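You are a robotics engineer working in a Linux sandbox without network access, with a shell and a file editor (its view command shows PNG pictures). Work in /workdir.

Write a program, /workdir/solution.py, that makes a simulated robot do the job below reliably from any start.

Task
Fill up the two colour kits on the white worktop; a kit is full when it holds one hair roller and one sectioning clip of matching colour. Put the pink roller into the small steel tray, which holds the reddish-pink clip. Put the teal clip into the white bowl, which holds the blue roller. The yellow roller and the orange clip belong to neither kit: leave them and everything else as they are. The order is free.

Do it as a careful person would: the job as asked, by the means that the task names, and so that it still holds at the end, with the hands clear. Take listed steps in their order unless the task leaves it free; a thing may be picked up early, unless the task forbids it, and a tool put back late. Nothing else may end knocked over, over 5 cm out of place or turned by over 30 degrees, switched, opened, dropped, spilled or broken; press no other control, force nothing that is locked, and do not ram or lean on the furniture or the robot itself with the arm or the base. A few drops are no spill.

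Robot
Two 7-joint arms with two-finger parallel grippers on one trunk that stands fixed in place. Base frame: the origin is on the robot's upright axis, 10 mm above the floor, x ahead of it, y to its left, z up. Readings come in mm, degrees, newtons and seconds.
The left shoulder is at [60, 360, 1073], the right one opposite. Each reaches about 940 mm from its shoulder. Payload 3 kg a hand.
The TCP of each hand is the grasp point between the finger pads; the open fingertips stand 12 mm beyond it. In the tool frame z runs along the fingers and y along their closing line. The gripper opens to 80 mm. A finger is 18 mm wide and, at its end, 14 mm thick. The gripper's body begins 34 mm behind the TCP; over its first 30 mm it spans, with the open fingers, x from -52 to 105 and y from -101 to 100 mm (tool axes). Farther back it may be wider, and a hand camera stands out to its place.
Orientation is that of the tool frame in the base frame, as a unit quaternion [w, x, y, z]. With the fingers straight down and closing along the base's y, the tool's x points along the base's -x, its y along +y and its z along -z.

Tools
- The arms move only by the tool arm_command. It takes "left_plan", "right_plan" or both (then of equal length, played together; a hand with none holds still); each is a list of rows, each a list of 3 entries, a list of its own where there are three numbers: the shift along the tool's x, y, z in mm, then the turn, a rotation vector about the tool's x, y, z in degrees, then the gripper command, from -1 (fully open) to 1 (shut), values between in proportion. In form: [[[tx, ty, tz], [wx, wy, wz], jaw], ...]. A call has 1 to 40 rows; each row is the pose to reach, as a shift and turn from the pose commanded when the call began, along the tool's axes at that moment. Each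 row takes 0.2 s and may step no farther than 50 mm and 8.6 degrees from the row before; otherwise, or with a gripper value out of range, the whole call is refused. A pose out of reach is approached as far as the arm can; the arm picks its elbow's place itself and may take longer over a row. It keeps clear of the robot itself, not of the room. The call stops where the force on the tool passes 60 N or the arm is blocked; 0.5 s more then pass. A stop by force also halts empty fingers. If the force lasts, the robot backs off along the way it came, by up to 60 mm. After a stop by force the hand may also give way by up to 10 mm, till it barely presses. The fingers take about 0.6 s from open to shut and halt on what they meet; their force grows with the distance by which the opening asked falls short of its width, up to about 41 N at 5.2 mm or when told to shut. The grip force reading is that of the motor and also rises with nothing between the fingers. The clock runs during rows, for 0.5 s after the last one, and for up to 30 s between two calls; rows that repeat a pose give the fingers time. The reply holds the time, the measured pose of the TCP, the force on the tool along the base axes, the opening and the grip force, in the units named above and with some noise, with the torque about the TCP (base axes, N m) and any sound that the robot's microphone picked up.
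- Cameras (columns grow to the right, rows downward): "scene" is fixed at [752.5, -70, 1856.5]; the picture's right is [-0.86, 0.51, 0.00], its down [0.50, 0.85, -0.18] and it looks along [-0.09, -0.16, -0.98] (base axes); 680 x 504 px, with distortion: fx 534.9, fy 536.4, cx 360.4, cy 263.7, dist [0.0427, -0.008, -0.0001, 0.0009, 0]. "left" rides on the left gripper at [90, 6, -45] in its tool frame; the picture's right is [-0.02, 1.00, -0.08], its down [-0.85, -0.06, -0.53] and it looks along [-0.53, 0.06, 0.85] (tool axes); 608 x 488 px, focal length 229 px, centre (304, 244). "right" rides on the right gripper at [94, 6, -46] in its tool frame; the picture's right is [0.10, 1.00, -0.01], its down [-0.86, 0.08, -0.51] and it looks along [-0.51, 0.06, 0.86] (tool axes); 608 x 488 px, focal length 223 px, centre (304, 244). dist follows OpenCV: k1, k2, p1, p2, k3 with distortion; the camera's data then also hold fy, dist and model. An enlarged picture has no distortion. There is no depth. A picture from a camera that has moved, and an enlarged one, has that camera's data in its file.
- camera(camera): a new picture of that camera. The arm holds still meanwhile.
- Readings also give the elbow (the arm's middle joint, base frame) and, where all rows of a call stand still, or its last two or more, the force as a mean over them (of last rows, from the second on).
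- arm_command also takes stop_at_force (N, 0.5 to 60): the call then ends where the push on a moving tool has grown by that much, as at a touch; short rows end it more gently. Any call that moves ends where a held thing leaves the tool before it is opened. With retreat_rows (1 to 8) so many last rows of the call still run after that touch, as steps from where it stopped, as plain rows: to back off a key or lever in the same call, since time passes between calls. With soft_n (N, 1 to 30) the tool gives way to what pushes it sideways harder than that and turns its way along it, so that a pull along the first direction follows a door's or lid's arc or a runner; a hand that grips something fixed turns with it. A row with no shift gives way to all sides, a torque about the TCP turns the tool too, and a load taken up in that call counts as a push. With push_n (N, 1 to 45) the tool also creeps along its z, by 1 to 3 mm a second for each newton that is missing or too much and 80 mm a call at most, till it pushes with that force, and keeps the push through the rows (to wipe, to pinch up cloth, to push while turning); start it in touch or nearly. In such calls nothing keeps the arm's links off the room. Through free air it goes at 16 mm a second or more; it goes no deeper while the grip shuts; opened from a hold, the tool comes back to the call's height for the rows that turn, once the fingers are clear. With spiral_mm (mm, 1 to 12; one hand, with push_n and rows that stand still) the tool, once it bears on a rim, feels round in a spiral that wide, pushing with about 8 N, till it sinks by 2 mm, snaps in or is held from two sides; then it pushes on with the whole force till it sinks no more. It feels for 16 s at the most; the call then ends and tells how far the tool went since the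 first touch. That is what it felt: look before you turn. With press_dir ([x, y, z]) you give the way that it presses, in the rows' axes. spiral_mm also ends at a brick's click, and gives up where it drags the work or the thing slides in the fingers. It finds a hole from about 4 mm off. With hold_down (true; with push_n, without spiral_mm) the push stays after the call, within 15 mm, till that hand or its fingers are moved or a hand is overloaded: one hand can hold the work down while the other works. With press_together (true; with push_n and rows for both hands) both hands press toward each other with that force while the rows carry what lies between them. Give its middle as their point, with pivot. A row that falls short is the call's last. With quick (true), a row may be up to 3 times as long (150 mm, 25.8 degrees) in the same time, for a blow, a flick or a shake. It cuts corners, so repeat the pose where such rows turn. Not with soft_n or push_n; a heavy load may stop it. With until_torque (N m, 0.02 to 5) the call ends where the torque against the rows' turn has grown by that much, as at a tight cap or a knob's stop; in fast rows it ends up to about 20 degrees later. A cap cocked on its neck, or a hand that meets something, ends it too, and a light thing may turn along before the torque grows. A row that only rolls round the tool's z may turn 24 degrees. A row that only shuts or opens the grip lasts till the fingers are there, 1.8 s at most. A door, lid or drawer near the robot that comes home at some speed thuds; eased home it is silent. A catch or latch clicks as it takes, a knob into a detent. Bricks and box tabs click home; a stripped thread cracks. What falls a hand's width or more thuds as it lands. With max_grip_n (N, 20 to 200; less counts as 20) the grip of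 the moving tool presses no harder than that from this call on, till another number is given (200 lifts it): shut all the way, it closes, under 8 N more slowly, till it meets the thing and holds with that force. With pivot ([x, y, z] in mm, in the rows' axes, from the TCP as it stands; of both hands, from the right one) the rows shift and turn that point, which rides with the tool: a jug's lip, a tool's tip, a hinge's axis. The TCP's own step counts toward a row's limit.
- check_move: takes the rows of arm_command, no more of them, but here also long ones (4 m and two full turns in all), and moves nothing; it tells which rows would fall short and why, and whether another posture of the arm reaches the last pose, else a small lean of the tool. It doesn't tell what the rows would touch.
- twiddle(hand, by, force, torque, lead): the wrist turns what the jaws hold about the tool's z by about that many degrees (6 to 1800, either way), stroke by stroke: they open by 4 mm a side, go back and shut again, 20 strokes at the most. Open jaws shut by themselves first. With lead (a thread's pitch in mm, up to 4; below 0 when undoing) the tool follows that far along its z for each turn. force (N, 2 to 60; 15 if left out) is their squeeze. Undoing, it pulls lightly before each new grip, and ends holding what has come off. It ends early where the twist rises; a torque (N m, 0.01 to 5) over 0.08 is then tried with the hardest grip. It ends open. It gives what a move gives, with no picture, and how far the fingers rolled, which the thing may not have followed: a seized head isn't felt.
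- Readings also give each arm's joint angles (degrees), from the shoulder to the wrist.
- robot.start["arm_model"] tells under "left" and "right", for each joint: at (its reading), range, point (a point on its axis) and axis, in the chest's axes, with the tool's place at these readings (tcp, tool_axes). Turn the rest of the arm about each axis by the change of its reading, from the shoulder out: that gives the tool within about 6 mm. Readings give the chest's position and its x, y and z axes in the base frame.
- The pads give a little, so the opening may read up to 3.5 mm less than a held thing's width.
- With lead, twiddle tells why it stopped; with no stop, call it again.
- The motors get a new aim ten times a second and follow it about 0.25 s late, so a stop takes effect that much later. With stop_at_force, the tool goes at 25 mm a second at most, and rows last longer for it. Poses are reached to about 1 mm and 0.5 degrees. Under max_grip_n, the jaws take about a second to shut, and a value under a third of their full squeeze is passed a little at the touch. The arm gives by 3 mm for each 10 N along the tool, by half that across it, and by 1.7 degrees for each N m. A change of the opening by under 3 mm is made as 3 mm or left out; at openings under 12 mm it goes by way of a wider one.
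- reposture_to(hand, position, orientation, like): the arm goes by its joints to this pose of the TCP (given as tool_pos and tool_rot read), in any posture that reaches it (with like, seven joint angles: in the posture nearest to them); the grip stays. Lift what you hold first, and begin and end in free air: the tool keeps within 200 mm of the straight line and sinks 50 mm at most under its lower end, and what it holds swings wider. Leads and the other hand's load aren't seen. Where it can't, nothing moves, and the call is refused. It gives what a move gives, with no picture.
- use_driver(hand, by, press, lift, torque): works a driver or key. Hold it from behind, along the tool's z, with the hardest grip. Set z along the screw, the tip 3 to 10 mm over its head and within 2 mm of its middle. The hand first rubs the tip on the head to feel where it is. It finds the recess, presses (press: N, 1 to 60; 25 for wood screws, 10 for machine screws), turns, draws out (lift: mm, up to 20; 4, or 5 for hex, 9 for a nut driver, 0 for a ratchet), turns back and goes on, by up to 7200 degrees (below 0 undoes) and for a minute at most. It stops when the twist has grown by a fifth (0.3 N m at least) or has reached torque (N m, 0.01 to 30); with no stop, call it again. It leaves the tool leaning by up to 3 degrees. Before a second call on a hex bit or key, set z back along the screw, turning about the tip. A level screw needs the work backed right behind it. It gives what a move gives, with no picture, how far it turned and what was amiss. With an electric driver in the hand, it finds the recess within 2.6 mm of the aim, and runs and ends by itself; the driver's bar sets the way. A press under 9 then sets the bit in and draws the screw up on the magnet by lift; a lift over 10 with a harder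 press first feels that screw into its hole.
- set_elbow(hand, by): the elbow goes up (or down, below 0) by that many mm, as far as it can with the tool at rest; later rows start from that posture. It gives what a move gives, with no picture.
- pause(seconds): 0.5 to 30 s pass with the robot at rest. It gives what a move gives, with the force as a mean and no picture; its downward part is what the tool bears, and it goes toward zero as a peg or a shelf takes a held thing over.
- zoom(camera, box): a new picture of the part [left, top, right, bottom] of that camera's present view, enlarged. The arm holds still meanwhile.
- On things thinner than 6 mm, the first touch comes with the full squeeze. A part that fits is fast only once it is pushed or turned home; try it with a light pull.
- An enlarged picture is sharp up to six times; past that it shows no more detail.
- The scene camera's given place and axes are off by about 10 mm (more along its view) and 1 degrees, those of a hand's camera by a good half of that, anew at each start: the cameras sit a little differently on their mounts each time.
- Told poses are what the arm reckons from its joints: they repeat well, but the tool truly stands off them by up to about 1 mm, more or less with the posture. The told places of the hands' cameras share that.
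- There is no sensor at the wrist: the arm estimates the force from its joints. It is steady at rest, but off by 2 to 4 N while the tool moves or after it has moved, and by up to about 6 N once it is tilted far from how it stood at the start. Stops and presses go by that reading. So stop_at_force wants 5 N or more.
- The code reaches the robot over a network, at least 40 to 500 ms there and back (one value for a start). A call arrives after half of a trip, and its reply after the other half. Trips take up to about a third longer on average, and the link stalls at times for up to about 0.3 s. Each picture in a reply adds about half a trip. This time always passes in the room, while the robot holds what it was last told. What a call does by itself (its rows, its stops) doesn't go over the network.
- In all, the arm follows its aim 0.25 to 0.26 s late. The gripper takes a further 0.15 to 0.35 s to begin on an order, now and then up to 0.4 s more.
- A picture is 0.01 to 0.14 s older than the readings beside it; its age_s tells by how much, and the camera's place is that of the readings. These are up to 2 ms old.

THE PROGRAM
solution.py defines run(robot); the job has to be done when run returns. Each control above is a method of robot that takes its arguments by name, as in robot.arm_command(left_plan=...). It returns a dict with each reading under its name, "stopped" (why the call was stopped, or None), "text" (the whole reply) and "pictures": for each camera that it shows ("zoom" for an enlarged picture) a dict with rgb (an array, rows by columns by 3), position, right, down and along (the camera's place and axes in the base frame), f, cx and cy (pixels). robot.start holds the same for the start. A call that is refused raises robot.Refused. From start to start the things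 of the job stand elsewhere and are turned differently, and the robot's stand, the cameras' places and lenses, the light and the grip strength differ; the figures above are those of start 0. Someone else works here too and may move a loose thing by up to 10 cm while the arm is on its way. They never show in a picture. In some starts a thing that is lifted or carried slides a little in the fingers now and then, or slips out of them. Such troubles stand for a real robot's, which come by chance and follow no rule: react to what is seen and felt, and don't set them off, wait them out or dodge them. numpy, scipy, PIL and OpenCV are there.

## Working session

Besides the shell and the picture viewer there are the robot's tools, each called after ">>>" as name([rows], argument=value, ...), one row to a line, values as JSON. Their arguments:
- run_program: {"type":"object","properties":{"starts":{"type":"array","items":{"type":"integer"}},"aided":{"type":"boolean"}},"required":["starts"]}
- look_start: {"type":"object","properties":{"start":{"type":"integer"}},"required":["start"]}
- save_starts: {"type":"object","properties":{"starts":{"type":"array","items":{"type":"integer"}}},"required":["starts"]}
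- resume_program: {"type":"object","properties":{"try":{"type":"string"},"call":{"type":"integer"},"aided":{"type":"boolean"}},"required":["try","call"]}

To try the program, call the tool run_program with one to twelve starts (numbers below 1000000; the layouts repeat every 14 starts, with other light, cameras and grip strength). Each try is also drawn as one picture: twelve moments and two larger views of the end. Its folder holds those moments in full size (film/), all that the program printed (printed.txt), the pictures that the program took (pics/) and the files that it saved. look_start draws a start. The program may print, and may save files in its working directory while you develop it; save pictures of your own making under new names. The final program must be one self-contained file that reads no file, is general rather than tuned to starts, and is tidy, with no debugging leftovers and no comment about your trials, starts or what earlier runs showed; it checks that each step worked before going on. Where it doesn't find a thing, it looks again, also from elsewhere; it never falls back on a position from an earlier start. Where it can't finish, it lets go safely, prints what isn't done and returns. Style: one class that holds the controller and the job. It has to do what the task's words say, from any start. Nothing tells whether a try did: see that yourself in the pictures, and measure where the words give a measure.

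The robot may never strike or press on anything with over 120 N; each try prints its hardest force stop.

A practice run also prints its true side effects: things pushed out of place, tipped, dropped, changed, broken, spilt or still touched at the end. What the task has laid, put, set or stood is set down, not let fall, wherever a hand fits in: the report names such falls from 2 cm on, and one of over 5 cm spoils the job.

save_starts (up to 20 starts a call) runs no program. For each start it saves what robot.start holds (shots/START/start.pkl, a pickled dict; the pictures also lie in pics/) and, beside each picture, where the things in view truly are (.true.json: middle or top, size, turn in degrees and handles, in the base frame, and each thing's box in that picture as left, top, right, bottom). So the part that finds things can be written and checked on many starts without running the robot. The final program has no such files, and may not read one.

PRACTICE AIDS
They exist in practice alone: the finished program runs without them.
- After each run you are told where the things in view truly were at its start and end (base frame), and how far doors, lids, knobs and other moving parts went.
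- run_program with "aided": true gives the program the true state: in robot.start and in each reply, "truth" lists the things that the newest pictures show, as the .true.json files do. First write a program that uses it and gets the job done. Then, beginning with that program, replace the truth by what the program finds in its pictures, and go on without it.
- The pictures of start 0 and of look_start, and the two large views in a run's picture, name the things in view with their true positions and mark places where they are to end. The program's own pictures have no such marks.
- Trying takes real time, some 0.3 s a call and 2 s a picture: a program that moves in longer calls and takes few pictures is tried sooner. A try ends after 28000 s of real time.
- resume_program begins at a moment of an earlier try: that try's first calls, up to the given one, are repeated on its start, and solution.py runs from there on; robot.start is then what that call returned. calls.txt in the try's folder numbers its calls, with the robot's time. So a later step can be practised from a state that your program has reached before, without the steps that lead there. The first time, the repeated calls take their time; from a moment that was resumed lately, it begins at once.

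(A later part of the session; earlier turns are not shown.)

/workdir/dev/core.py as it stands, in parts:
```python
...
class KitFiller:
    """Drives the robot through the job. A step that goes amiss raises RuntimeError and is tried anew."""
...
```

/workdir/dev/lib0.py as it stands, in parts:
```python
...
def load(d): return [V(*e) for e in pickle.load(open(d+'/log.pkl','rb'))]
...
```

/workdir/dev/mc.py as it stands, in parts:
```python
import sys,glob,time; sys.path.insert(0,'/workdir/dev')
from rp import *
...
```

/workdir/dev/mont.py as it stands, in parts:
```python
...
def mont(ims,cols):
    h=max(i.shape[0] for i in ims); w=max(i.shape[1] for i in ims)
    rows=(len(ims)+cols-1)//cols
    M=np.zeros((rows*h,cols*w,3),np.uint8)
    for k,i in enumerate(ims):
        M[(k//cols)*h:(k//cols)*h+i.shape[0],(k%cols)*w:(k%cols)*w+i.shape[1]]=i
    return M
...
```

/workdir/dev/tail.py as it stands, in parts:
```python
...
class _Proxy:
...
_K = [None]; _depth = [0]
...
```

>>> run_program(starts=[147,148,149,150,151,152,153], aided=false)

```text
start 147: the program ran to its end; ended at 381 s after 190 calls; force stops 0; side effects: none; picture: runs/021_start147/film.png
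truly, at the start (base frame, mm): small hair roller middle [621.0, -12.0, 920.0], turned -168.0 degrees; pin tray middle [808.0, -85.0, 916.0], turned -158.0 degrees; sectioning clip middle [602.0, -106.0, 913.0], turned -78.0 degrees; tint bowl middle [827.0, 60.0, 937.0], turned 168.0 degrees; tint bowl middle [717.0, 206.0, 937.0], turned -176.0 degrees; sectioning clip middle [690.0, -204.0, 913.0], turned -176.0 degrees; orange clip jaw middle [688.0, -192.0, 913.0], turned to -0.0 degrees (shut 0.0, open 32.0); tint brush middle [648.0, 332.0, 909.0], turned -155.0 degrees; lid middle [853.0, 303.0, 1059.0], turned -112.0 degrees; teal clip jaw middle [591.0, -110.0, 913.0], turned to -0.0 degrees (shut 0.0, open 32.0); developer bottle middle [853.0, 303.0, 985.0], turned -112.0 degrees; medium hair roller middle [827.0, 60.0, 928.0], turned 168.0 degrees; hair grip middle [812.0, -112.0, 911.0], turned -158.0 degrees; kitchen scale tare button middle [649.0, 536.0, 925.0], slid to -0.0 (shut 0.0, open 2.0)
truly, at the end (base frame, mm): small hair roller middle [812.0, -63.0, 925.0], turned 19.0 degrees; pin tray middle [808.0, -85.0, 916.0], turned -158.0 degrees; sectioning clip middle [838.0, 62.0, 952.0], turned -89.0 degrees; tint bowl middle [827.0, 60.0, 937.0], turned 168.0 degrees; kitchen scale tare button middle [649.0, 536.0, 925.0], slid to -0.0 (shut 0.0, open 2.0); tint brush middle [648.0, 332.0, 909.0], turned -155.0 degrees
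truly, parts that move: orange clip jaw turns from 0 (shut) to 32 (open) degrees: -0 at the start, -0 to -0 on the way, -0 at the end; teal clip jaw turns from 0 (shut) to 32 (open) degrees: -0 at the start, -0 to -0 on the way, -0 at the end; kitchen scale tare button slides from 0 (shut) to 2 (open) mm: -0 at the start, -0 to -0 on the way, -0 at the end; pink clip jaw turns from 0 (shut) to 32 (open) degrees: -0 at the start, -0 to -0 on the way, -0 at the end
Looking again: the left hand did not arrive: stopped in row 5 (left hand): the held thing left the tool; the commanded pose is now the measured one.

start 148: the program ran to its end; ended at 349 s after 180 calls; force stops 0; side effects: none; picture: runs/021_start148/film.png
truly, at the start (base frame, mm): small hair roller middle [644.0, -117.0, 943.0], turned 87.0 degrees; pin tray middle [779.0, -151.0, 922.0], turned -175.0 degrees; sectioning clip middle [626.0, 4.0, 918.0], turned -160.0 degrees; tint bowl middle [785.0, 27.0, 942.0], turned -178.0 degrees; tint bowl middle [717.0, 163.0, 942.0], turned 179.0 degrees; lid middle [839.0, 221.0, 1064.0], turned -108.0 degrees; teal clip jaw middle [621.0, 14.0, 919.0], turned to -0.0 degrees (shut 0.0, open 32.0); sectioning clip middle [650.0, -242.0, 918.0], turned 179.0 degrees; orange clip jaw middle [649.0, -231.0, 919.0], turned to -0.0 degrees (shut 0.0, open 32.0); developer bottle middle [839.0, 221.0, 991.0], turned -108.0 degrees; tint brush middle [738.0, 286.0, 914.0], turned -156.0 degrees; kitchen scale tare button middle [720.0, 416.0, 931.0], slid to -0.0 (shut 0.0, open 2.0); medium hair roller middle [785.0, 27.0, 933.0], turned -178.0 degrees
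truly, at the end (base frame, mm): small hair roller middle [780.0, -131.0, 929.0], turned 3.0 degrees; pin tray middle [779.0, -151.0, 922.0], turned -175.0 degrees; sectioning clip middle [783.0, 23.0, 957.0], turned 120.0 degrees; tint bowl middle [785.0, 27.0, 942.0], turned -178.0 degrees; kitchen scale tare button middle [720.0, 416.0, 931.0], slid to -0.0 (shut 0.0, open 2.0); sectioning clip middle [650.0, -242.0, 918.0], turned 179.0 degrees; orange clip jaw middle [649.0, -231.0, 919.0], turned to -0.0 degrees (shut 0.0, open 32.0)
truly, parts that move: teal clip jaw turns from 0 (shut) to 32 (open) degrees: -0 at the start, -0 to -0 on the way, -0 at the end; orange clip jaw turns from 0 (shut) to 32 (open) degrees: -0 at the start, -0 to -0 on the way, -0 at the end; kitchen scale tare button slides from 0 (shut) to 2 (open) mm: -0 at the start, -0 to -0 on the way, -0 at the end; pink clip jaw turns from 0 (shut) to 32 (open) degrees: -0 at the start, -0 to -0 on the way, -0 at the end
Looking again: the teal clip is not seen where it was.

start 149: the program ran to its end; ended at 296 s after 178 calls; force stops 0; side effects: none; picture: runs/021_start149/film.png
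truly, at the start (base frame, mm): small hair roller middle [625.0, -152.0, 941.0], turned -59.0 degrees; pin tray middle [799.0, -109.0, 919.0], turned 167.0 degrees; sectioning clip middle [627.0, 15.0, 916.0], turned 137.0 degrees; tint bowl middle [752.0, 68.0, 940.0], turned -176.0 degrees; sectioning clip middle [649.0, -217.0, 916.0], turned -174.0 degrees; orange clip jaw middle [647.0, -206.0, 916.0], turned to -0.0 degrees (shut 0.0, open 32.0); tint bowl middle [664.0, 193.0, 940.0], turned -174.0 degrees; hair grip middle [787.0, -134.0, 914.0], turned 167.0 degrees; teal clip jaw middle [634.0, 24.0, 916.0], turned to -0.0 degrees (shut 0.0, open 32.0); sectioning clip middle [816.0, -123.0, 930.0], turned 168.0 degrees; hair grip middle [802.0, -124.0, 914.0], turned 162.0 degrees; hair grip middle [793.0, -108.0, 914.0], turned 172.0 degrees; pink clip jaw middle [817.0, -111.0, 930.0], turned to -0.0 degrees (shut 0.0, open 32.0); hair grip middle [807.0, -98.0, 914.0], turned 167.0 degrees; hair grip middle [798.0, -83.0, 914.0], turned 162.0 degrees; lid middle [819.0, 278.0, 1062.0], turned -45.0 degrees
truly, at the end (base frame, mm): small hair roller middle [795.0, -86.0, 927.0], turned -14.0 degrees; pin tray middle [799.0, -109.0, 919.0], turned 167.0 degrees; sectioning clip middle [759.0, 68.0, 955.0], turned -105.0 degrees; tint bowl middle [752.0, 68.0, 940.0], turned -176.0 degrees; kitchen scale tare button middle [663.0, 522.0, 928.0], slid to -0.0 (shut 0.0, open 2.0); tint brush middle [619.0, 318.0, 912.0], turned 174.0 degrees; sectioning clip middle [649.0, -217.0, 916.0], turned -174.0 degrees; orange clip jaw middle [647.0, -206.0, 916.0], turned to -0.0 degrees (shut 0.0, open 32.0); tint bowl middle [664.0, 193.0, 940.0], turned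 -174.0 degrees
truly, parts that move: orange clip jaw turns from 0 (shut) to 32 (open) degrees: -0 at the start, -0 to -0 on the way, -0 at the end; teal clip jaw turns from 0 (shut) to 32 (open) degrees: -0 at the start, -0 to -0 on the way, -0 at the end; pink clip jaw turns from 0 (shut) to 32 (open) degrees: -0 at the start, -0 to -0 on the way, -0 at the end; kitchen scale tare button slides from 0 (shut) to 2 (open) mm: -0 at the start, -0 to -0 on the way, -0 at the end
Looking again: the teal clip is not seen where it was.

start 150: the program ran to its end; ended at 710 s after 381 calls; force stops 0; side effects: none; picture: runs/021_start150/film.png
truly, at the start (base frame, mm): small hair roller middle [574.0, -350.0, 933.0], turned -58.0 degrees; pin tray middle [850.0, -193.0, 929.0], turned 172.0 degrees; sectioning clip middle [582.0, -246.0, 926.0], turned 111.0 degrees; tint bowl middle [844.0, -49.0, 949.0], turned 174.0 degrees; sectioning clip middle [686.0, -287.0, 926.0], turned 177.0 degrees; teal clip jaw middle [592.0, -240.0, 926.0], turned to -0.0 degrees (shut 0.0, open 32.0); orange clip jaw middle [685.0, -275.0, 926.0], turned to -0.0 degrees (shut 0.0, open 32.0); hair grip middle [840.0, -218.0, 924.0], turned 172.0 degrees; sectioning clip middle [868.0, -205.0, 939.0], turned 174.0 degrees; hair grip middle [844.0, -192.0, 924.0], turned 177.0 degrees; hair grip middle [854.0, -207.0, 924.0], turned 167.0 degrees; pink clip jaw middle [868.0, -194.0, 939.0], turned to -0.0 degrees (shut 0.0, open 32.0)
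truly, at the end (base frame, mm): small hair roller middle [855.0, -172.0, 939.0], turned -7.0 degrees; pin tray middle [850.0, -193.0, 929.0], turned 172.0 degrees; sectioning clip middle [590.0, -276.0, 921.0], turned 126.0 degrees; tint bowl middle [869.0, -15.0, 949.0], turned 168.0 degrees; teal clip jaw middle [589.0, -276.0, 932.0], turned to -0.0 degrees (shut 0.0, open 32.0); kitchen scale tare button middle [678.0, 383.0, 938.0], slid to -0.0 (shut 0.0, open 2.0); sectioning clip middle [686.0, -287.0, 926.0], turned 177.0 degrees; orange clip jaw middle [685.0, -275.0, 926.0], turned to -0.0 degrees (shut 0.0, open 32.0); kitchen scale middle [756.0, 449.0, 928.0], turned -83.0 degrees
truly, parts that move: teal clip jaw turns from 0 (shut) to 32 (open) degrees: -0 at the start, -0 to 7.6 on the way, -0 at the end; orange clip jaw turns from 0 (shut) to 32 (open) degrees: -0 at the start, -0 to -0 on the way, -0 at the end; pink clip jaw turns from 0 (shut) to 32 (open) degrees: -0 at the start, -0 to -0 on the way, -0 at the end; kitchen scale tare button slides from 0 (shut) to 2 (open) mm: -0 at the start, -0 to -0 on the way, -0 at the end
Looking again: the pink roller is not seen where it was.
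Looking again: the teal clip did not come up.
Looking again: the teal clip is not seen where it was.
Looking again: the teal clip did not come up.
Looking again: the teal clip is not seen where it was.
Looking again: there is no clear way to set the teal clip down.
Looking again: the teal clip is not seen where it was.
Not done: the teal clip is not seen in the white bowl.

start 151: the program ran to its end; ended at 371 s after 228 calls; force stops 0; side effects: none; picture: runs/021_start151/film.png
truly, at the start (base frame, mm): small hair roller middle [663.0, -402.0, 935.0], turned -86.0 degrees; pin tray middle [701.0, -270.0, 913.0], turned -179.0 degrees; sectioning clip middle [639.0, -192.0, 910.0], turned 168.0 degrees; tint bowl middle [747.0, -106.0, 933.0], turned -175.0 degrees; lid middle [807.0, 39.0, 1056.0], turned -49.0 degrees; sectioning clip middle [564.0, -346.0, 910.0], turned 174.0 degrees; tint bowl middle [663.0, 52.0, 933.0], turned 174.0 degrees; orange clip jaw middle [564.0, -334.0, 910.0], turned to -0.0 degrees (shut 0.0, open 32.0); tint brush middle [610.0, 203.0, 906.0], turned -168.0 degrees; developer bottle middle [807.0, 39.0, 982.0], turned -49.0 degrees; hair grip middle [695.0, -296.0, 908.0], turned -179.0 degrees; hair grip middle [695.0, -270.0, 908.0], turned -174.0 degrees; medium hair roller middle [747.0, -106.0, 925.0], turned -175.0 degrees; sectioning clip middle [721.0, -278.0, 924.0], turned -178.0 degrees; hair grip middle [707.0, -283.0, 908.0], turned 176.0 degrees; pink clip jaw middle [719.0, -267.0, 923.0], turned to -0.0 degrees (shut 0.0, open 32.0)
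truly, at the end (base frame, mm): small hair roller middle [710.0, -248.0, 923.0], turned -180.0 degrees; pin tray middle [701.0, -270.0, 913.0], turned -179.0 degrees; sectioning clip middle [754.0, -104.0, 949.0], turned -90.0 degrees; tint bowl middle [747.0, -106.0, 933.0], turned -175.0 degrees; sectioning clip middle [564.0, -346.0, 910.0], turned 174.0 degrees; orange clip jaw middle [564.0, -334.0, 910.0], turned to -0.0 degrees (shut 0.0, open 32.0); hair grip middle [695.0, -296.0, 908.0], turned -179.0 degrees; tint brush middle [610.0, 203.0, 906.0], turned -168.0 degrees; hair grip middle [695.0, -270.0, 908.0], turned -174.0 degrees; hair grip middle [707.0, -283.0, 908.0], turned 176.0 degrees; sectioning clip middle [721.0, -278.0, 924.0], turned -178.0 degrees; pink clip jaw middle [719.0, -267.0, 923.0], turned to -0.0 degrees (shut 0.0, open 32.0); hair grip middle [694.0, -244.0, 908.0], turned 176.0 degrees; kitchen scale tare button middle [757.0, 355.0, 922.0], slid to -0.0 (shut 0.0, open 2.0)
truly, parts that move: orange clip jaw turns from 0 (shut) to 32 (open) degrees: -0 at the start, -0 to -0 on the way, -0 at the end; pink clip jaw turns from 0 (shut) to 32 (open) degrees: -0 at the start, -0 to -0 on the way, -0 at the end; teal clip jaw turns from 0 (shut) to 32 (open) degrees: -0 at the start, -0 to -0 on the way, -0 at the end; kitchen scale tare button slides from 0 (shut) to 2 (open) mm: -0 at the start, -0 to -0 on the way, -0 at the end
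Looking again: the teal clip is not seen where it was.

start 152: the program ran to its end; ended at 293 s after 182 calls; force stops 0; side effects: none; picture: runs/021_start152/film.png
truly, at the start (base frame, mm): small hair roller middle [571.0, -51.0, 946.0], turned 149.0 degrees; pin tray middle [846.0, -68.0, 924.0], turned 177.0 degrees; sectioning clip middle [614.0, 295.0, 921.0], turned -7.0 degrees; tint bowl middle [841.0, 92.0, 945.0], turned 171.0 degrees; teal clip jaw middle [614.0, 284.0, 921.0], turned to -0.0 degrees (shut 0.0, open 32.0); tint bowl middle [745.0, 247.0, 945.0], turned -177.0 degrees; sectioning clip middle [706.0, -162.0, 921.0], turned -177.0 degrees; orange clip jaw middle [704.0, -151.0, 921.0], turned to -0.0 degrees (shut 0.0, open 32.0); kitchen scale tare button middle [744.0, 493.0, 934.0], slid to -0.0 (shut 0.0, open 2.0); tint brush middle [747.0, 379.0, 917.0], turned -164.0 degrees; lid middle [896.0, 314.0, 1067.0], turned -146.0 degrees; developer bottle middle [896.0, 314.0, 993.0], turned -146.0 degrees; kitchen scale middle [763.0, 594.0, 923.0], turned -43.0 degrees
truly, at the end (base frame, mm): small hair roller middle [843.0, -46.0, 933.0], turned -6.0 degrees; pin tray middle [846.0, -68.0, 924.0], turned 177.0 degrees; sectioning clip middle [845.0, 79.0, 956.0], turned 17.0 degrees; tint bowl middle [841.0, 92.0, 945.0], turned 171.0 degrees; kitchen scale tare button middle [744.0, 493.0, 934.0], slid to -0.0 (shut 0.0, open 2.0)
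truly, parts that move: teal clip jaw turns from 0 (shut) to 32 (open) degrees: -0 at the start, -0 to -0 on the way, -0 at the end; orange clip jaw turns from 0 (shut) to 32 (open) degrees: -0 at the start, -0 to -0 on the way, -0 at the end; kitchen scale tare button slides from 0 (shut) to 2 (open) mm: -0 at the start, -0 to -0 on the way, -0 at the end; pink clip jaw turns from 0 (shut) to 32 (open) degrees: -0 at the start, -0 to -0 on the way, -0 at the end
Looking again: the teal clip is not seen where it was.

start 153: the program ran to its end; ended at 295 s after 181 calls; force stops 0; side effects: none; picture: runs/021_start153/film.png
truly, at the start (base frame, mm): small hair roller middle [682.0, -296.0, 920.0], turned 68.0 degrees; pin tray middle [779.0, -128.0, 915.0], turned 166.0 degrees; sectioning clip middle [649.0, -72.0, 911.0], turned 175.0 degrees; tint bowl middle [807.0, 8.0, 935.0], turned 162.0 degrees; sectioning clip middle [642.0, -237.0, 911.0], turned 179.0 degrees; orange clip jaw middle [641.0, -225.0, 911.0], turned to -0.0 degrees (shut 0.0, open 32.0); lid middle [861.0, 174.0, 1057.0], turned -105.0 degrees; tint bowl middle [708.0, 169.0, 935.0], turned 179.0 degrees; teal clip jaw middle [649.0, -60.0, 911.0], turned to -0.0 degrees (shut 0.0, open 32.0); hair grip middle [766.0, -152.0, 910.0], turned 166.0 degrees; hair grip middle [772.0, -127.0, 910.0], turned 171.0 degrees; hair grip middle [781.0, -142.0, 910.0], turned 161.0 degrees; sectioning clip middle [795.0, -142.0, 925.0], turned 166.0 degrees; pink clip jaw middle [797.0, -131.0, 925.0], turned to -0.0 degrees (shut 0.0, open 32.0); developer bottle middle [861.0, 174.0, 984.0], turned -105.0 degrees; hair grip middle [779.0, -102.0, 910.0], turned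 161.0 degrees
truly, at the end (base frame, mm): small hair roller middle [792.0, -108.0, 923.0], turned -15.0 degrees; pin tray middle [779.0, -128.0, 915.0], turned 166.0 degrees; sectioning clip middle [813.0, 5.0, 950.0], turned -134.0 degrees; tint bowl middle [807.0, 8.0, 935.0], turned 162.0 degrees; kitchen scale tare button middle [644.0, 483.0, 924.0], slid to -0.0 (shut 0.0, open 2.0); sectioning clip middle [642.0, -237.0, 911.0], turned 179.0 degrees; orange clip jaw middle [641.0, -225.0, 911.0], turned to -0.0 degrees (shut 0.0, open 32.0); kitchen scale middle [743.0, 506.0, 914.0], turned -110.0 degrees
truly, parts that move: orange clip jaw turns from 0 (shut) to 32 (open) degrees: -0 at the start, -0 to -0 on the way, -0 at the end; teal clip jaw turns from 0 (shut) to 32 (open) degrees: -0 at the start, -0 to -0 on the way, -0 at the end; pink clip jaw turns from 0 (shut) to 32 (open) degrees: -0 at the start, -0 to -0 on the way, -0 at the end; kitchen scale tare button slides from 0 (shut) to 2 (open) mm: -0 at the start, -0 to -0 on the way, -0 at the end
Looking again: the teal clip is not seen where it was.
```

```bash
cd /workdir; cmp solution.py dev/core.py && echo same; ls runs/020_start140 runs/020_start140/film; ls runs/020_start140/pics | tail -32 | tr '\n' ' '; cat dev/mont.py
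```

```text
same
runs/020_start140:
calls.txt
film
film.png
pics
printed.txt
solution.py

runs/020_start140/film:
00_0s.png
01_18s.png
02_39s.png
03_66s.png
04_85s.png
05_104s.png
06_124s.png
07_155s.png
08_185s.png
09_217s.png
10_256s.png
11_292s.png
174_right.json 174_right.png 177_zoom.json 177_zoom.png 178_zoom.json 178_zoom.png 179_zoom.json 179_zoom.png 180_right.json 180_right.png 182_right.json 182_right.png 185_right.json 185_right.png 187_right.json 187_right.png 189_right.json 189_right.png 191_right.json 191_right.png 194_left.json 194_left.png 196_left.json 196_left.png 198_left.json 198_left.png 200_left.json 200_left.png 202_left.json 202_left.png 205_left.json 205_left.png import pickle,cv2,numpy as np,sys
def mont(ims,cols):
    h=max(i.shape[0] for i in ims); w=max(i.shape[1] for i in ims)
    rows=(len(ims)+cols-1)//cols
    M=np.zeros((rows*h,cols*w,3),np.uint8)
    for k,i in enumerate(ims):
        M[(k//cols)*h:(k//cols)*h+i.shape[0],(k%cols)*w:(k%cols)*w+i.shape[1]]=i
    return M
if __name__=='__main__':
  for cam in ['scene','left','right']:
    for g,ss in enumerate([range(0,6),range(6,12),range(12,18)]):
        ims=[]
        for s in ss:
            im=pickle.load(open(f'shots/{s}/start.pkl','rb'))['pictures'][cam]['rgb'][:,:,::-1].copy()
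            cv2.putText(im,str(s),(10,30),0,1,(0,255,255),2)
            ims.append(im)
        cv2.imwrite(f'dev/m_{cam}_{g}.png',mont(ims,3))
```

View /workdir/runs/021_start150/film.png

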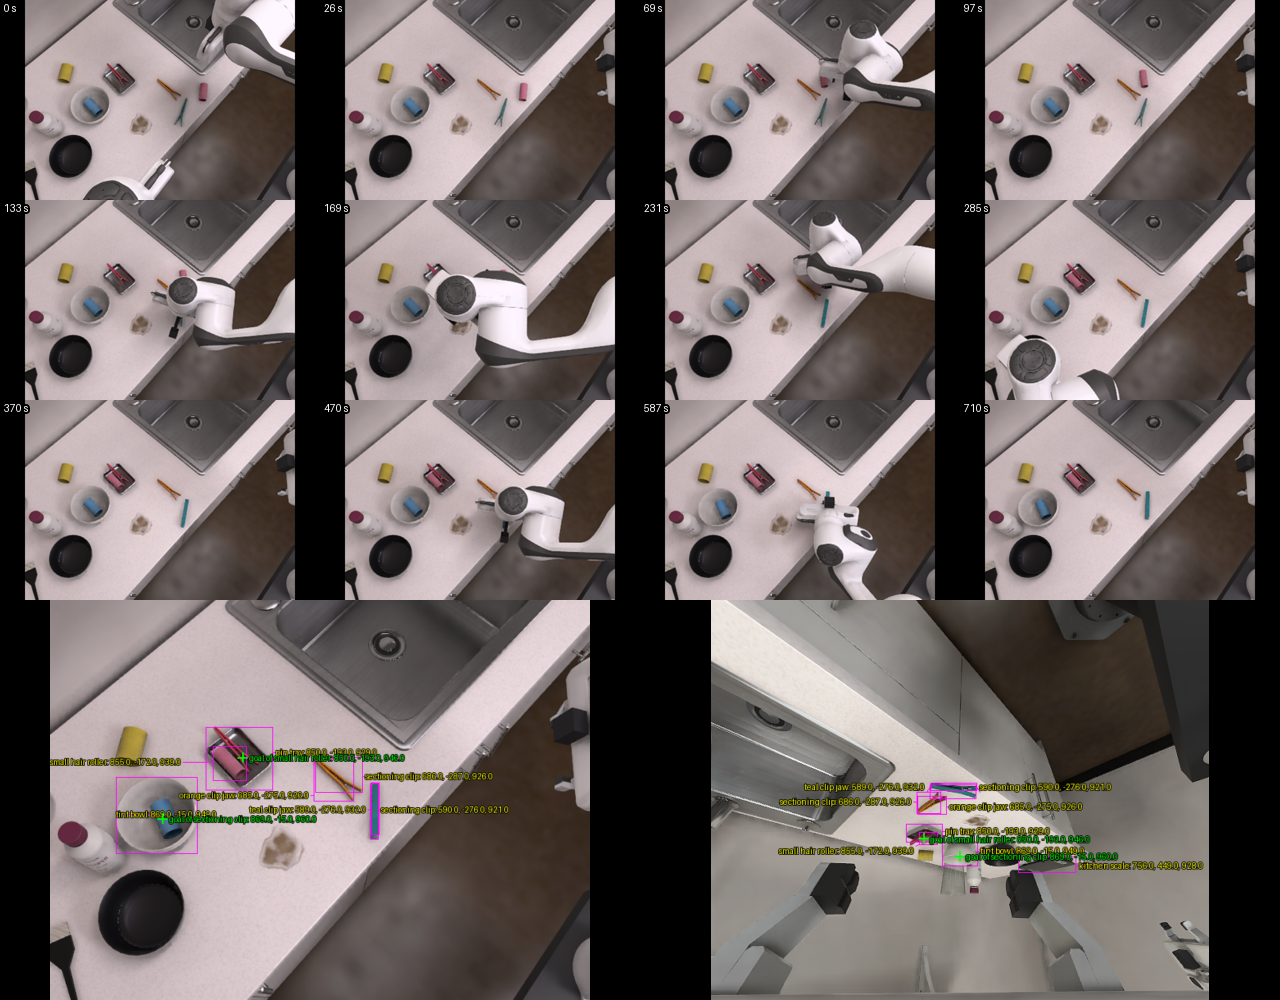

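```bash
cd /workdir && d=runs/021_start150; cat $d/printed.txt; awk '{printf "%s:%s:%s ", $1,int($2),substr($4,1,1)}' $d/calls.txt; echo; ls $d/pics | grep png | sed 's/.png//' | tr '\n' ' '; cat $d/pics/$(ls $d/pics | grep right.json | sed -n 9p)
```

```text
Looking again: the pink roller is not seen where it was.
Looking again: the teal clip did not come up.
Looking again: the teal clip is not seen where it was.
Looking again: the teal clip did not come up.
Looking again: the teal clip is not seen where it was.
Looking again: there is no clear way to set the teal clip down.
Looking again: the teal clip is not seen where it was.
Not done: the teal clip is not seen in the white bowl.
1:2:a 2:4:a 3:5:z 4:5:z 5:5:z 6:5:c 7:8:a 8:8:c 9:10:a 10:10:c 11:15:a 12:15:c 13:19:a 14:19:c 15:21:a 16:22:c 17:25:a 18:27:r 19:27:c 20:30:a 21:30:c 22:32:a 23:32:c 24:37:a 25:37:c 26:41:a 27:41:c 28:43:a 29:43:c 30:47:a 31:69:a 32:69:z 33:69:z 34:69:c 35:72:a 36:76:a 37:76:z 38:76:z 39:76:z 40:77:c 41:79:a 42:79:c 43:81:a 44:81:c 45:86:a 46:86:c 47:90:a 48:90:c 49:92:a 50:92:c 51:96:a 52:96:c 53:100:a 54:100:c 55:103:a 56:103:c 57:107:a 58:107:c 59:111:a 60:111:c 61:114:a 62:114:c 63:118:a 64:120:r 65:133:a 66:133:z 67:133:z 68:134:c 69:139:a 70:140:a 71:140:c 72:143:a 73:146:a 74:148:a 75:149:a 76:151:a 77:154:a 78:158:a 79:158:z 80:159:z 81:159:z 82:159:c 83:162:a 84:162:c 85:164:a 86:164:c 87:169:a 88:169:c 89:172:a 90:173:c 91:175:a 92:175:c 93:179:a 94:181:r 95:182:c 96:184:a 97:184:c 98:186:a 99:186:c 100:191:a 101:191:c 102:195:a 103:195:c 104:197:a 105:198:c 106:202:a 107:203:r 108:218:a 109:218:z 110:218:z 111:218:c 112:223:a 113:224:a 114:224:c 115:228:a 116:230:a 117:232:a 118:233:z 119:233:z 120:233:c 121:236:a 122:237:z 123:237:z 124:237:c 125:238:a 126:239:z 127:239:z 128:239:c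 129:242:a 130:244:a 131:244:c 132:246:a 133:246:c 134:249:a 135:253:a 136:253:z 137:253:z 138:253:z 139:254:c 140:256:a 141:256:c 142:258:a 143:258:c 144:263:a 145:263:c 146:267:a 147:267:c 148:269:a 149:270:c 150:274:a 151:275:r 152:275:c 153:278:a 154:278:c 155:280:a 156:280:c 157:285:a 158:285:c 159:289:a 160:289:c 161:291:a 162:291:c 163:295:a 164:297:r 165:312:a 166:312:z 167:313:z 168:313:c 169:318:a 170:320:a 171:320:c 172:323:a 173:327:a 174:327:z 175:327:z 176:327:z 177:328:c 178:330:a 179:330:c 180:332:a 181:333:c 182:337:a 183:337:c 184:341:a 185:341:c 186:343:a 187:344:c 188:348:a 189:349:r 190:349:c 191:352:a 192:352:c 193:354:a 194:354:c 195:359:a 196:359:c 197:363:a 198:363:c 199:365:a 200:365:c 201:369:a 202:371:r 203:387:a 204:387:z 205:387:z 206:387:c 207:393:a 208:394:a 209:395:c 210:397:a 211:400:a 212:402:a 213:403:a 214:405:a 215:408:a 216:412:a 217:412:z 218:412:z 219:412:z 220:413:c 221:415:a 222:415:c 223:417:a 224:418:c 225:422:a 226:422:c 227:426:a 228:426:c 229:428:a 230:429:c 231:433:a 232:433:c 233:436:a 234:436:c 235:439:a 236:439:c 237:443:a 238:444:c 239:447:a 240:448:c 241:450:a 242:450:c 243:454:a 244:456:r 245:470:a 246:470:z 247:470:z 248:471:c 249:476:a 250:477:a 251:478:c 252:480:a 253:484:a 254:484:z 255:484:z 256:485:z 257:485:c 258:487:a 259:487:c 260:490:a 261:490:c 262:494:a 263:494:c 264:498:a 265:498:c 266:501:a 267:501:c 268:505:a 269:507:r 270:507:c 271:510:a 272:510:c 273:512:a 274:512:c 275:517:a 276:517:c 277:521:a 278:521:c 279:523:a 280:523:c 281:527:a 282:529:r 283:543:a 284:543:z 285:543:z 286:544:c 287:549:a 288:550:a 289:550:c 290:554:a 291:556:a 292:558:a 293:559:z 294:559:z 295:559:c 296:565:a 297:565:z 298:565:z 299:566:c 300:568:a 301:568:z 302:568:z 303:568:c 304:571:a 305:571:z 306:571:z 307:571:c 308:574:a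 309:580:a 310:582:a 311:584:a 312:584:c 313:586:a 314:586:c 315:589:a 316:593:a 317:599:r 318:599:z 319:599:z 320:600:z 321:600:c 322:603:a 323:603:c 324:605:a 325:605:c 326:610:a 327:610:c 328:614:a 329:614:c 330:616:a 331:616:c 332:620:a 333:622:r 334:622:c 335:624:a 336:625:c 337:627:a 338:627:c 339:631:a 340:632:c 341:635:a 342:635:c 343:638:a 344:638:c 345:642:a 346:643:r 347:658:a 348:658:z 349:658:z 350:659:c 351:661:a 352:665:a 353:665:z 354:665:z 355:666:z 356:666:c 357:668:a 358:669:c 359:671:a 360:671:c 361:675:a 362:675:c 363:679:a 364:679:c 365:682:a 366:682:c 367:686:a 368:687:r 369:688:c 370:690:a 371:690:c 372:692:a 373:693:c 374:697:a 375:697:c 376:701:a 377:701:c 378:703:a 379:704:c 380:708:a 381:709:r 
000_left 000_right 000_scene 003_zoom 004_zoom 006_zoom 007_right 009_right 012_right 014_right 017_right 019_right 023_left 025_left 028_left 030_left 033_left 035_left 040_zoom 041_zoom 042_right 046_zoom 047_zoom 048_zoom 049_right 051_right 054_right 056_right 059_right 061_right 064_left 066_left 069_left 071_left 074_left 076_left 082_zoom 083_zoom 084_right 088_right 098_zoom 099_zoom 100_zoom 101_right 103_right 105_right 108_right 110_right 112_right 116_left 118_left 120_left 123_left 125_left 127_left 133_zoom 134_zoom 135_right 138_right 143_zoom 144_zoom 145_right 147_zoom 148_zoom 149_right 151_zoom 152_zoom 153_right 157_right 159_right 162_zoom 163_zoom 164_zoom 165_right 168_right 170_right 172_right 174_right 177_right 180_left 182_left 184_left 187_left 189_left 191_left 196_zoom 197_zoom 198_right 201_right 204_zoom 205_zoom 206_zoom 207_right 210_right 212_right 214_right 216_right 218_right 222_left 224_left 226_left 228_left 230_left 232_left 237_zoom 238_zoom 239_right 243_right 251_zoom 252_zoom 253_zoom 254_right 257_right 259_right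 261_right 263_right 265_right 267_left 269_left 272_left 274_left 276_left 278_left 283_zoom 284_zoom 285_right 288_right 291_zoom 292_zoom 293_zoom 294_right 296_right 298_right 300_right 303_right 305_right 308_left 310_left 312_left 314_left 316_left 318_left 323_zoom 324_zoom 325_right 328_right 333_zoom 334_zoom 335_right 337_zoom 338_zoom 339_right 341_zoom 342_zoom 343_right 345_zoom 346_zoom 347_right 352_right 355_right 359_zoom 360_zoom 361_zoom 362_right 364_right 366_right 368_right 370_right 372_right 376_left 378_left 380_left 382_left 384_left 386_left 391_zoom 392_zoom 393_right 396_zoom 397_zoom 398_zoom 399_right 401_right 403_right 405_right 407_right 409_right 412_left 414_left 416_left 419_left 421_left 423_left {"position": [316.3, -481.3, 1190.4], "right": [-0.6463, 0.7628, -0.0213], "down": [0.4183, 0.3773, 0.8263], "along": [0.6383, 0.5252, -0.5629], "f": 226.4, "cx": 304.0, "cy": 244.0, "age_s": 0.097}
```

```bash
cd /workdir && cat > dev/pm.py <<'E'
import sys,glob,cv2; sys.path.insert(0,'/workdir/dev')
from mont import mont
d=sys.argv[1]; ims=[]
for n in sys.argv[3:]:
    f=glob.glob('/workdir/runs/%s/pics/%03d_*.png'%(d,int(n)))[0]; im=cv2.imread(f); im=cv2.resize(im,(500,int(500*im.shape[0]/im.shape[1])),interpolation=cv2.INTER_AREA); cv2.putText(im,n,(5,22),0,.8,(0,255,255),2); ims.append(im)
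cv2.imwrite('/workdir/dev/pm.png',mont(ims,int(sys.argv[2])))
E
python3 dev/pm.py 021_start150 4 82 83 84 88 196 197 198 201 237 238 239 243
```

```text
(no output)
```

View /workdir/dev/pm.png

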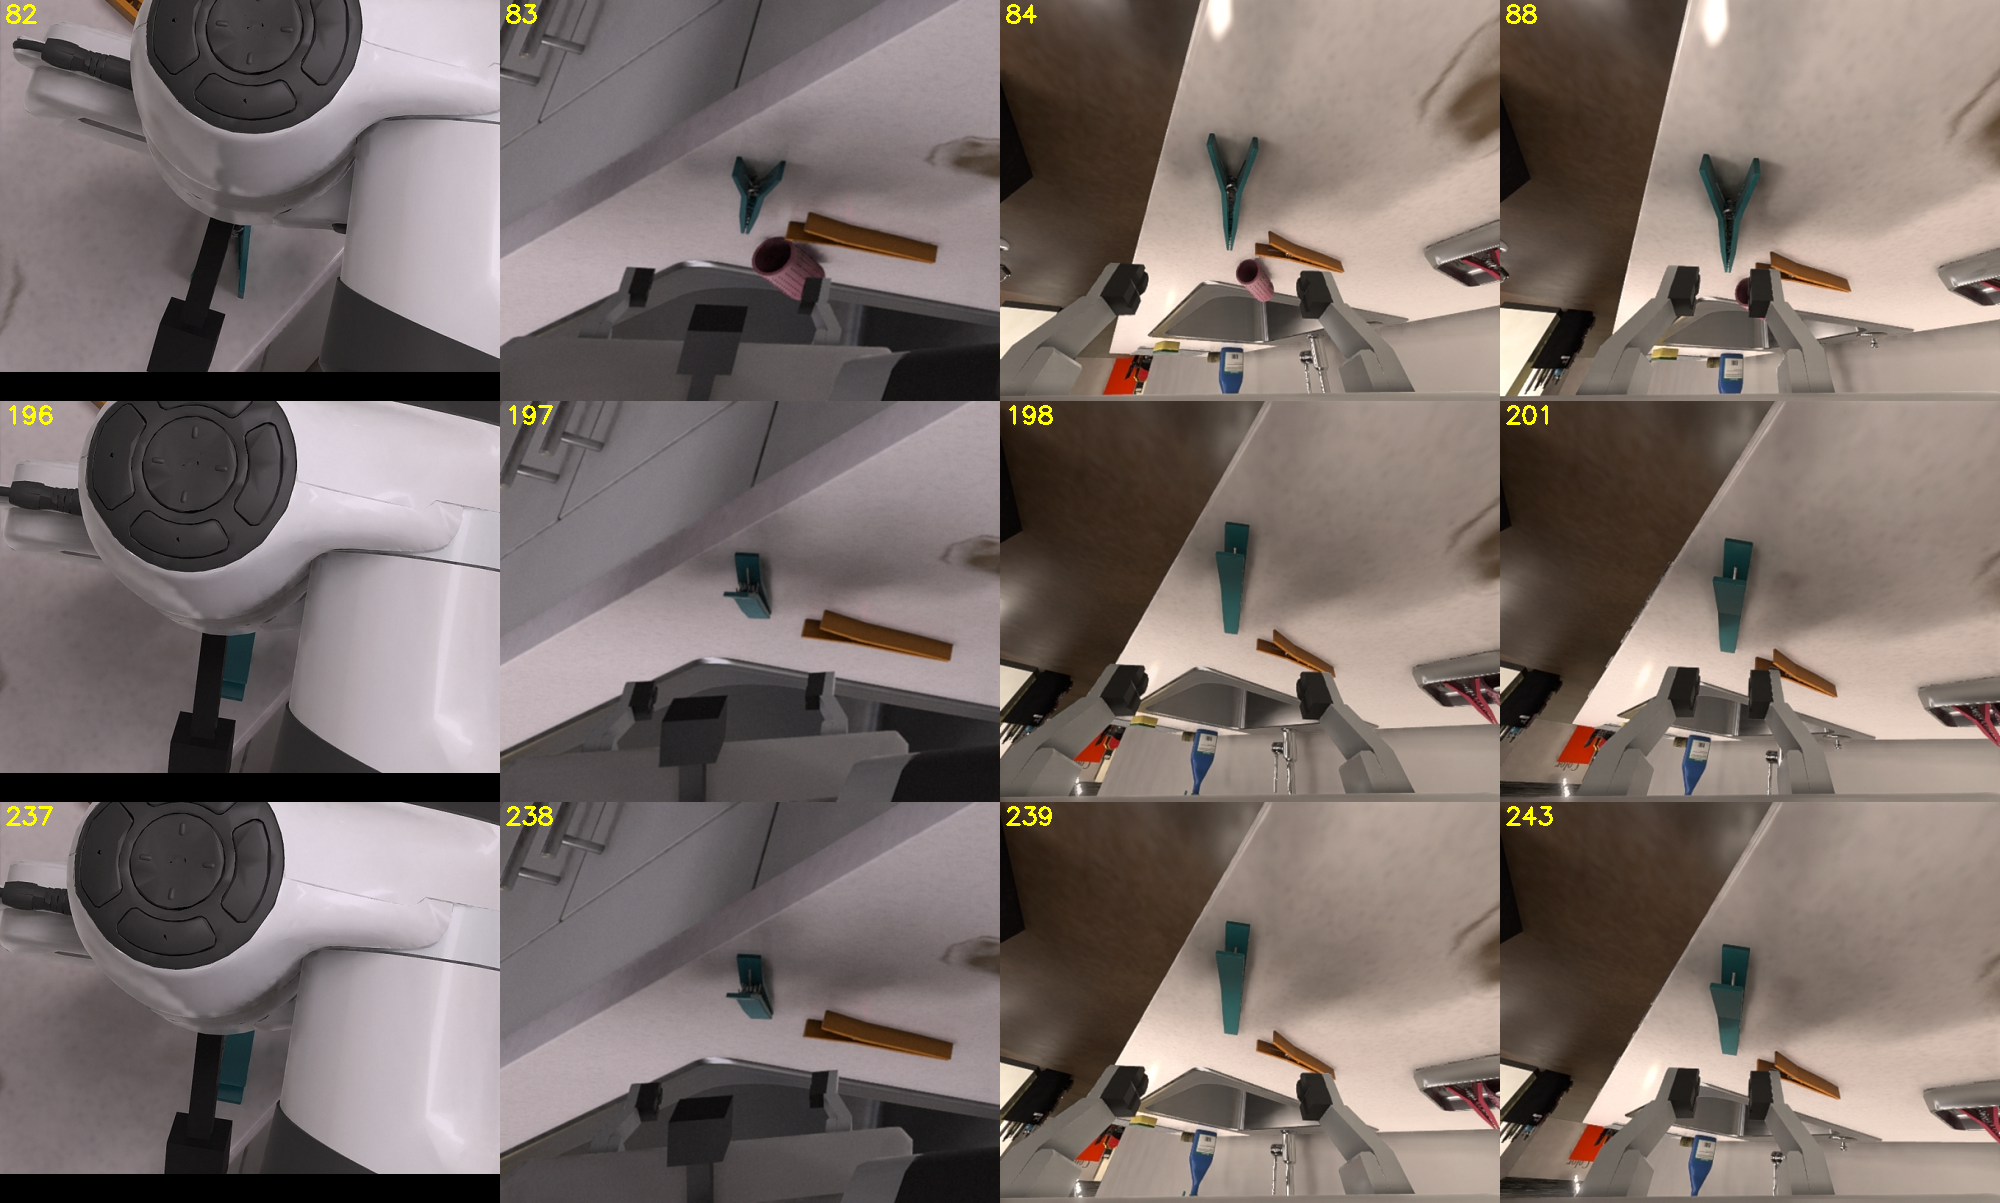

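>>> save_starts(starts=[150])

```text
shots/150: start.pkl, pics/000_scene.true.json, pics/000_right.true.json, pics/000_left.true.json
```

```bash
cd /workdir && cat > dev/x_resume.py <<'E'


def run(robot):
    st = pickle.load(open('/workdir/shots/%s/start.pkl' % FROM, 'rb'))
    P = _Proxy(robot); P.start = st
    k = _K[0] = KitFiller(P); k.readings = {**st, **robot.start}
    try: k.run()
    finally: pickle.dump((st, _CALLS, _S, _E, k.readings), open('log.pkl', 'wb'))
E
(cat dev/core.py dev/tail.py dev/x_resume.py; echo "FROM='150'") > solution.py
```

```text
(no output)
```

>>> resume_program(try="021_start150", call=134, aided=true)

```text
start 150: the program ran to its end; ended at 489 s after 132 calls; force stops 0; side effects: none; picture: runs/023_start150/film.png
truly, at the start (base frame, mm): small hair roller middle [574.0, -350.0, 933.0], turned -58.0 degrees; pin tray middle [850.0, -193.0, 929.0], turned 172.0 degrees; sectioning clip middle [582.0, -246.0, 926.0], turned 111.0 degrees; tint bowl middle [844.0, -49.0, 949.0], turned 174.0 degrees; sectioning clip middle [686.0, -287.0, 926.0], turned 177.0 degrees; teal clip jaw middle [592.0, -240.0, 926.0], turned to -0.0 degrees (shut 0.0, open 32.0); orange clip jaw middle [685.0, -275.0, 926.0], turned to -0.0 degrees (shut 0.0, open 32.0); hair grip middle [840.0, -218.0, 924.0], turned 172.0 degrees; sectioning clip middle [868.0, -205.0, 939.0], turned 174.0 degrees; hair grip middle [844.0, -192.0, 924.0], turned 177.0 degrees; hair grip middle [854.0, -207.0, 924.0], turned 167.0 degrees; pink clip jaw middle [868.0, -194.0, 939.0], turned to -0.0 degrees (shut 0.0, open 32.0)
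truly, at the end (base frame, mm): small hair roller middle [855.0, -172.0, 939.0], turned -7.0 degrees; pin tray middle [850.0, -193.0, 929.0], turned 172.0 degrees; sectioning clip middle [848.0, -49.0, 957.0], turned -118.0 degrees; tint bowl middle [844.0, -49.0, 949.0], turned 174.0 degrees; kitchen scale tare button middle [678.0, 383.0, 938.0], slid to -0.0 (shut 0.0, open 2.0); sectioning clip middle [686.0, -287.0, 926.0], turned 177.0 degrees; orange clip jaw middle [685.0, -275.0, 926.0], turned to -0.0 degrees (shut 0.0, open 32.0); kitchen scale middle [756.0, 449.0, 928.0], turned -83.0 degrees
truly, parts that move: teal clip jaw turns from 0 (shut) to 32 (open) degrees: -0 at the start, -0 to -0 on the way, -0 at the end; orange clip jaw turns from 0 (shut) to 32 (open) degrees: -0 at the start, -0 to -0 on the way, -0 at the end; pink clip jaw turns from 0 (shut) to 32 (open) degrees: -0 at the start, -0 to -0 on the way, -0 at the end; kitchen scale tare button slides from 0 (shut) to 2 (open) mm: -0 at the start, -0 to -0 on the way, -0 at the end
Looking again: the teal clip is not seen where it was.
```

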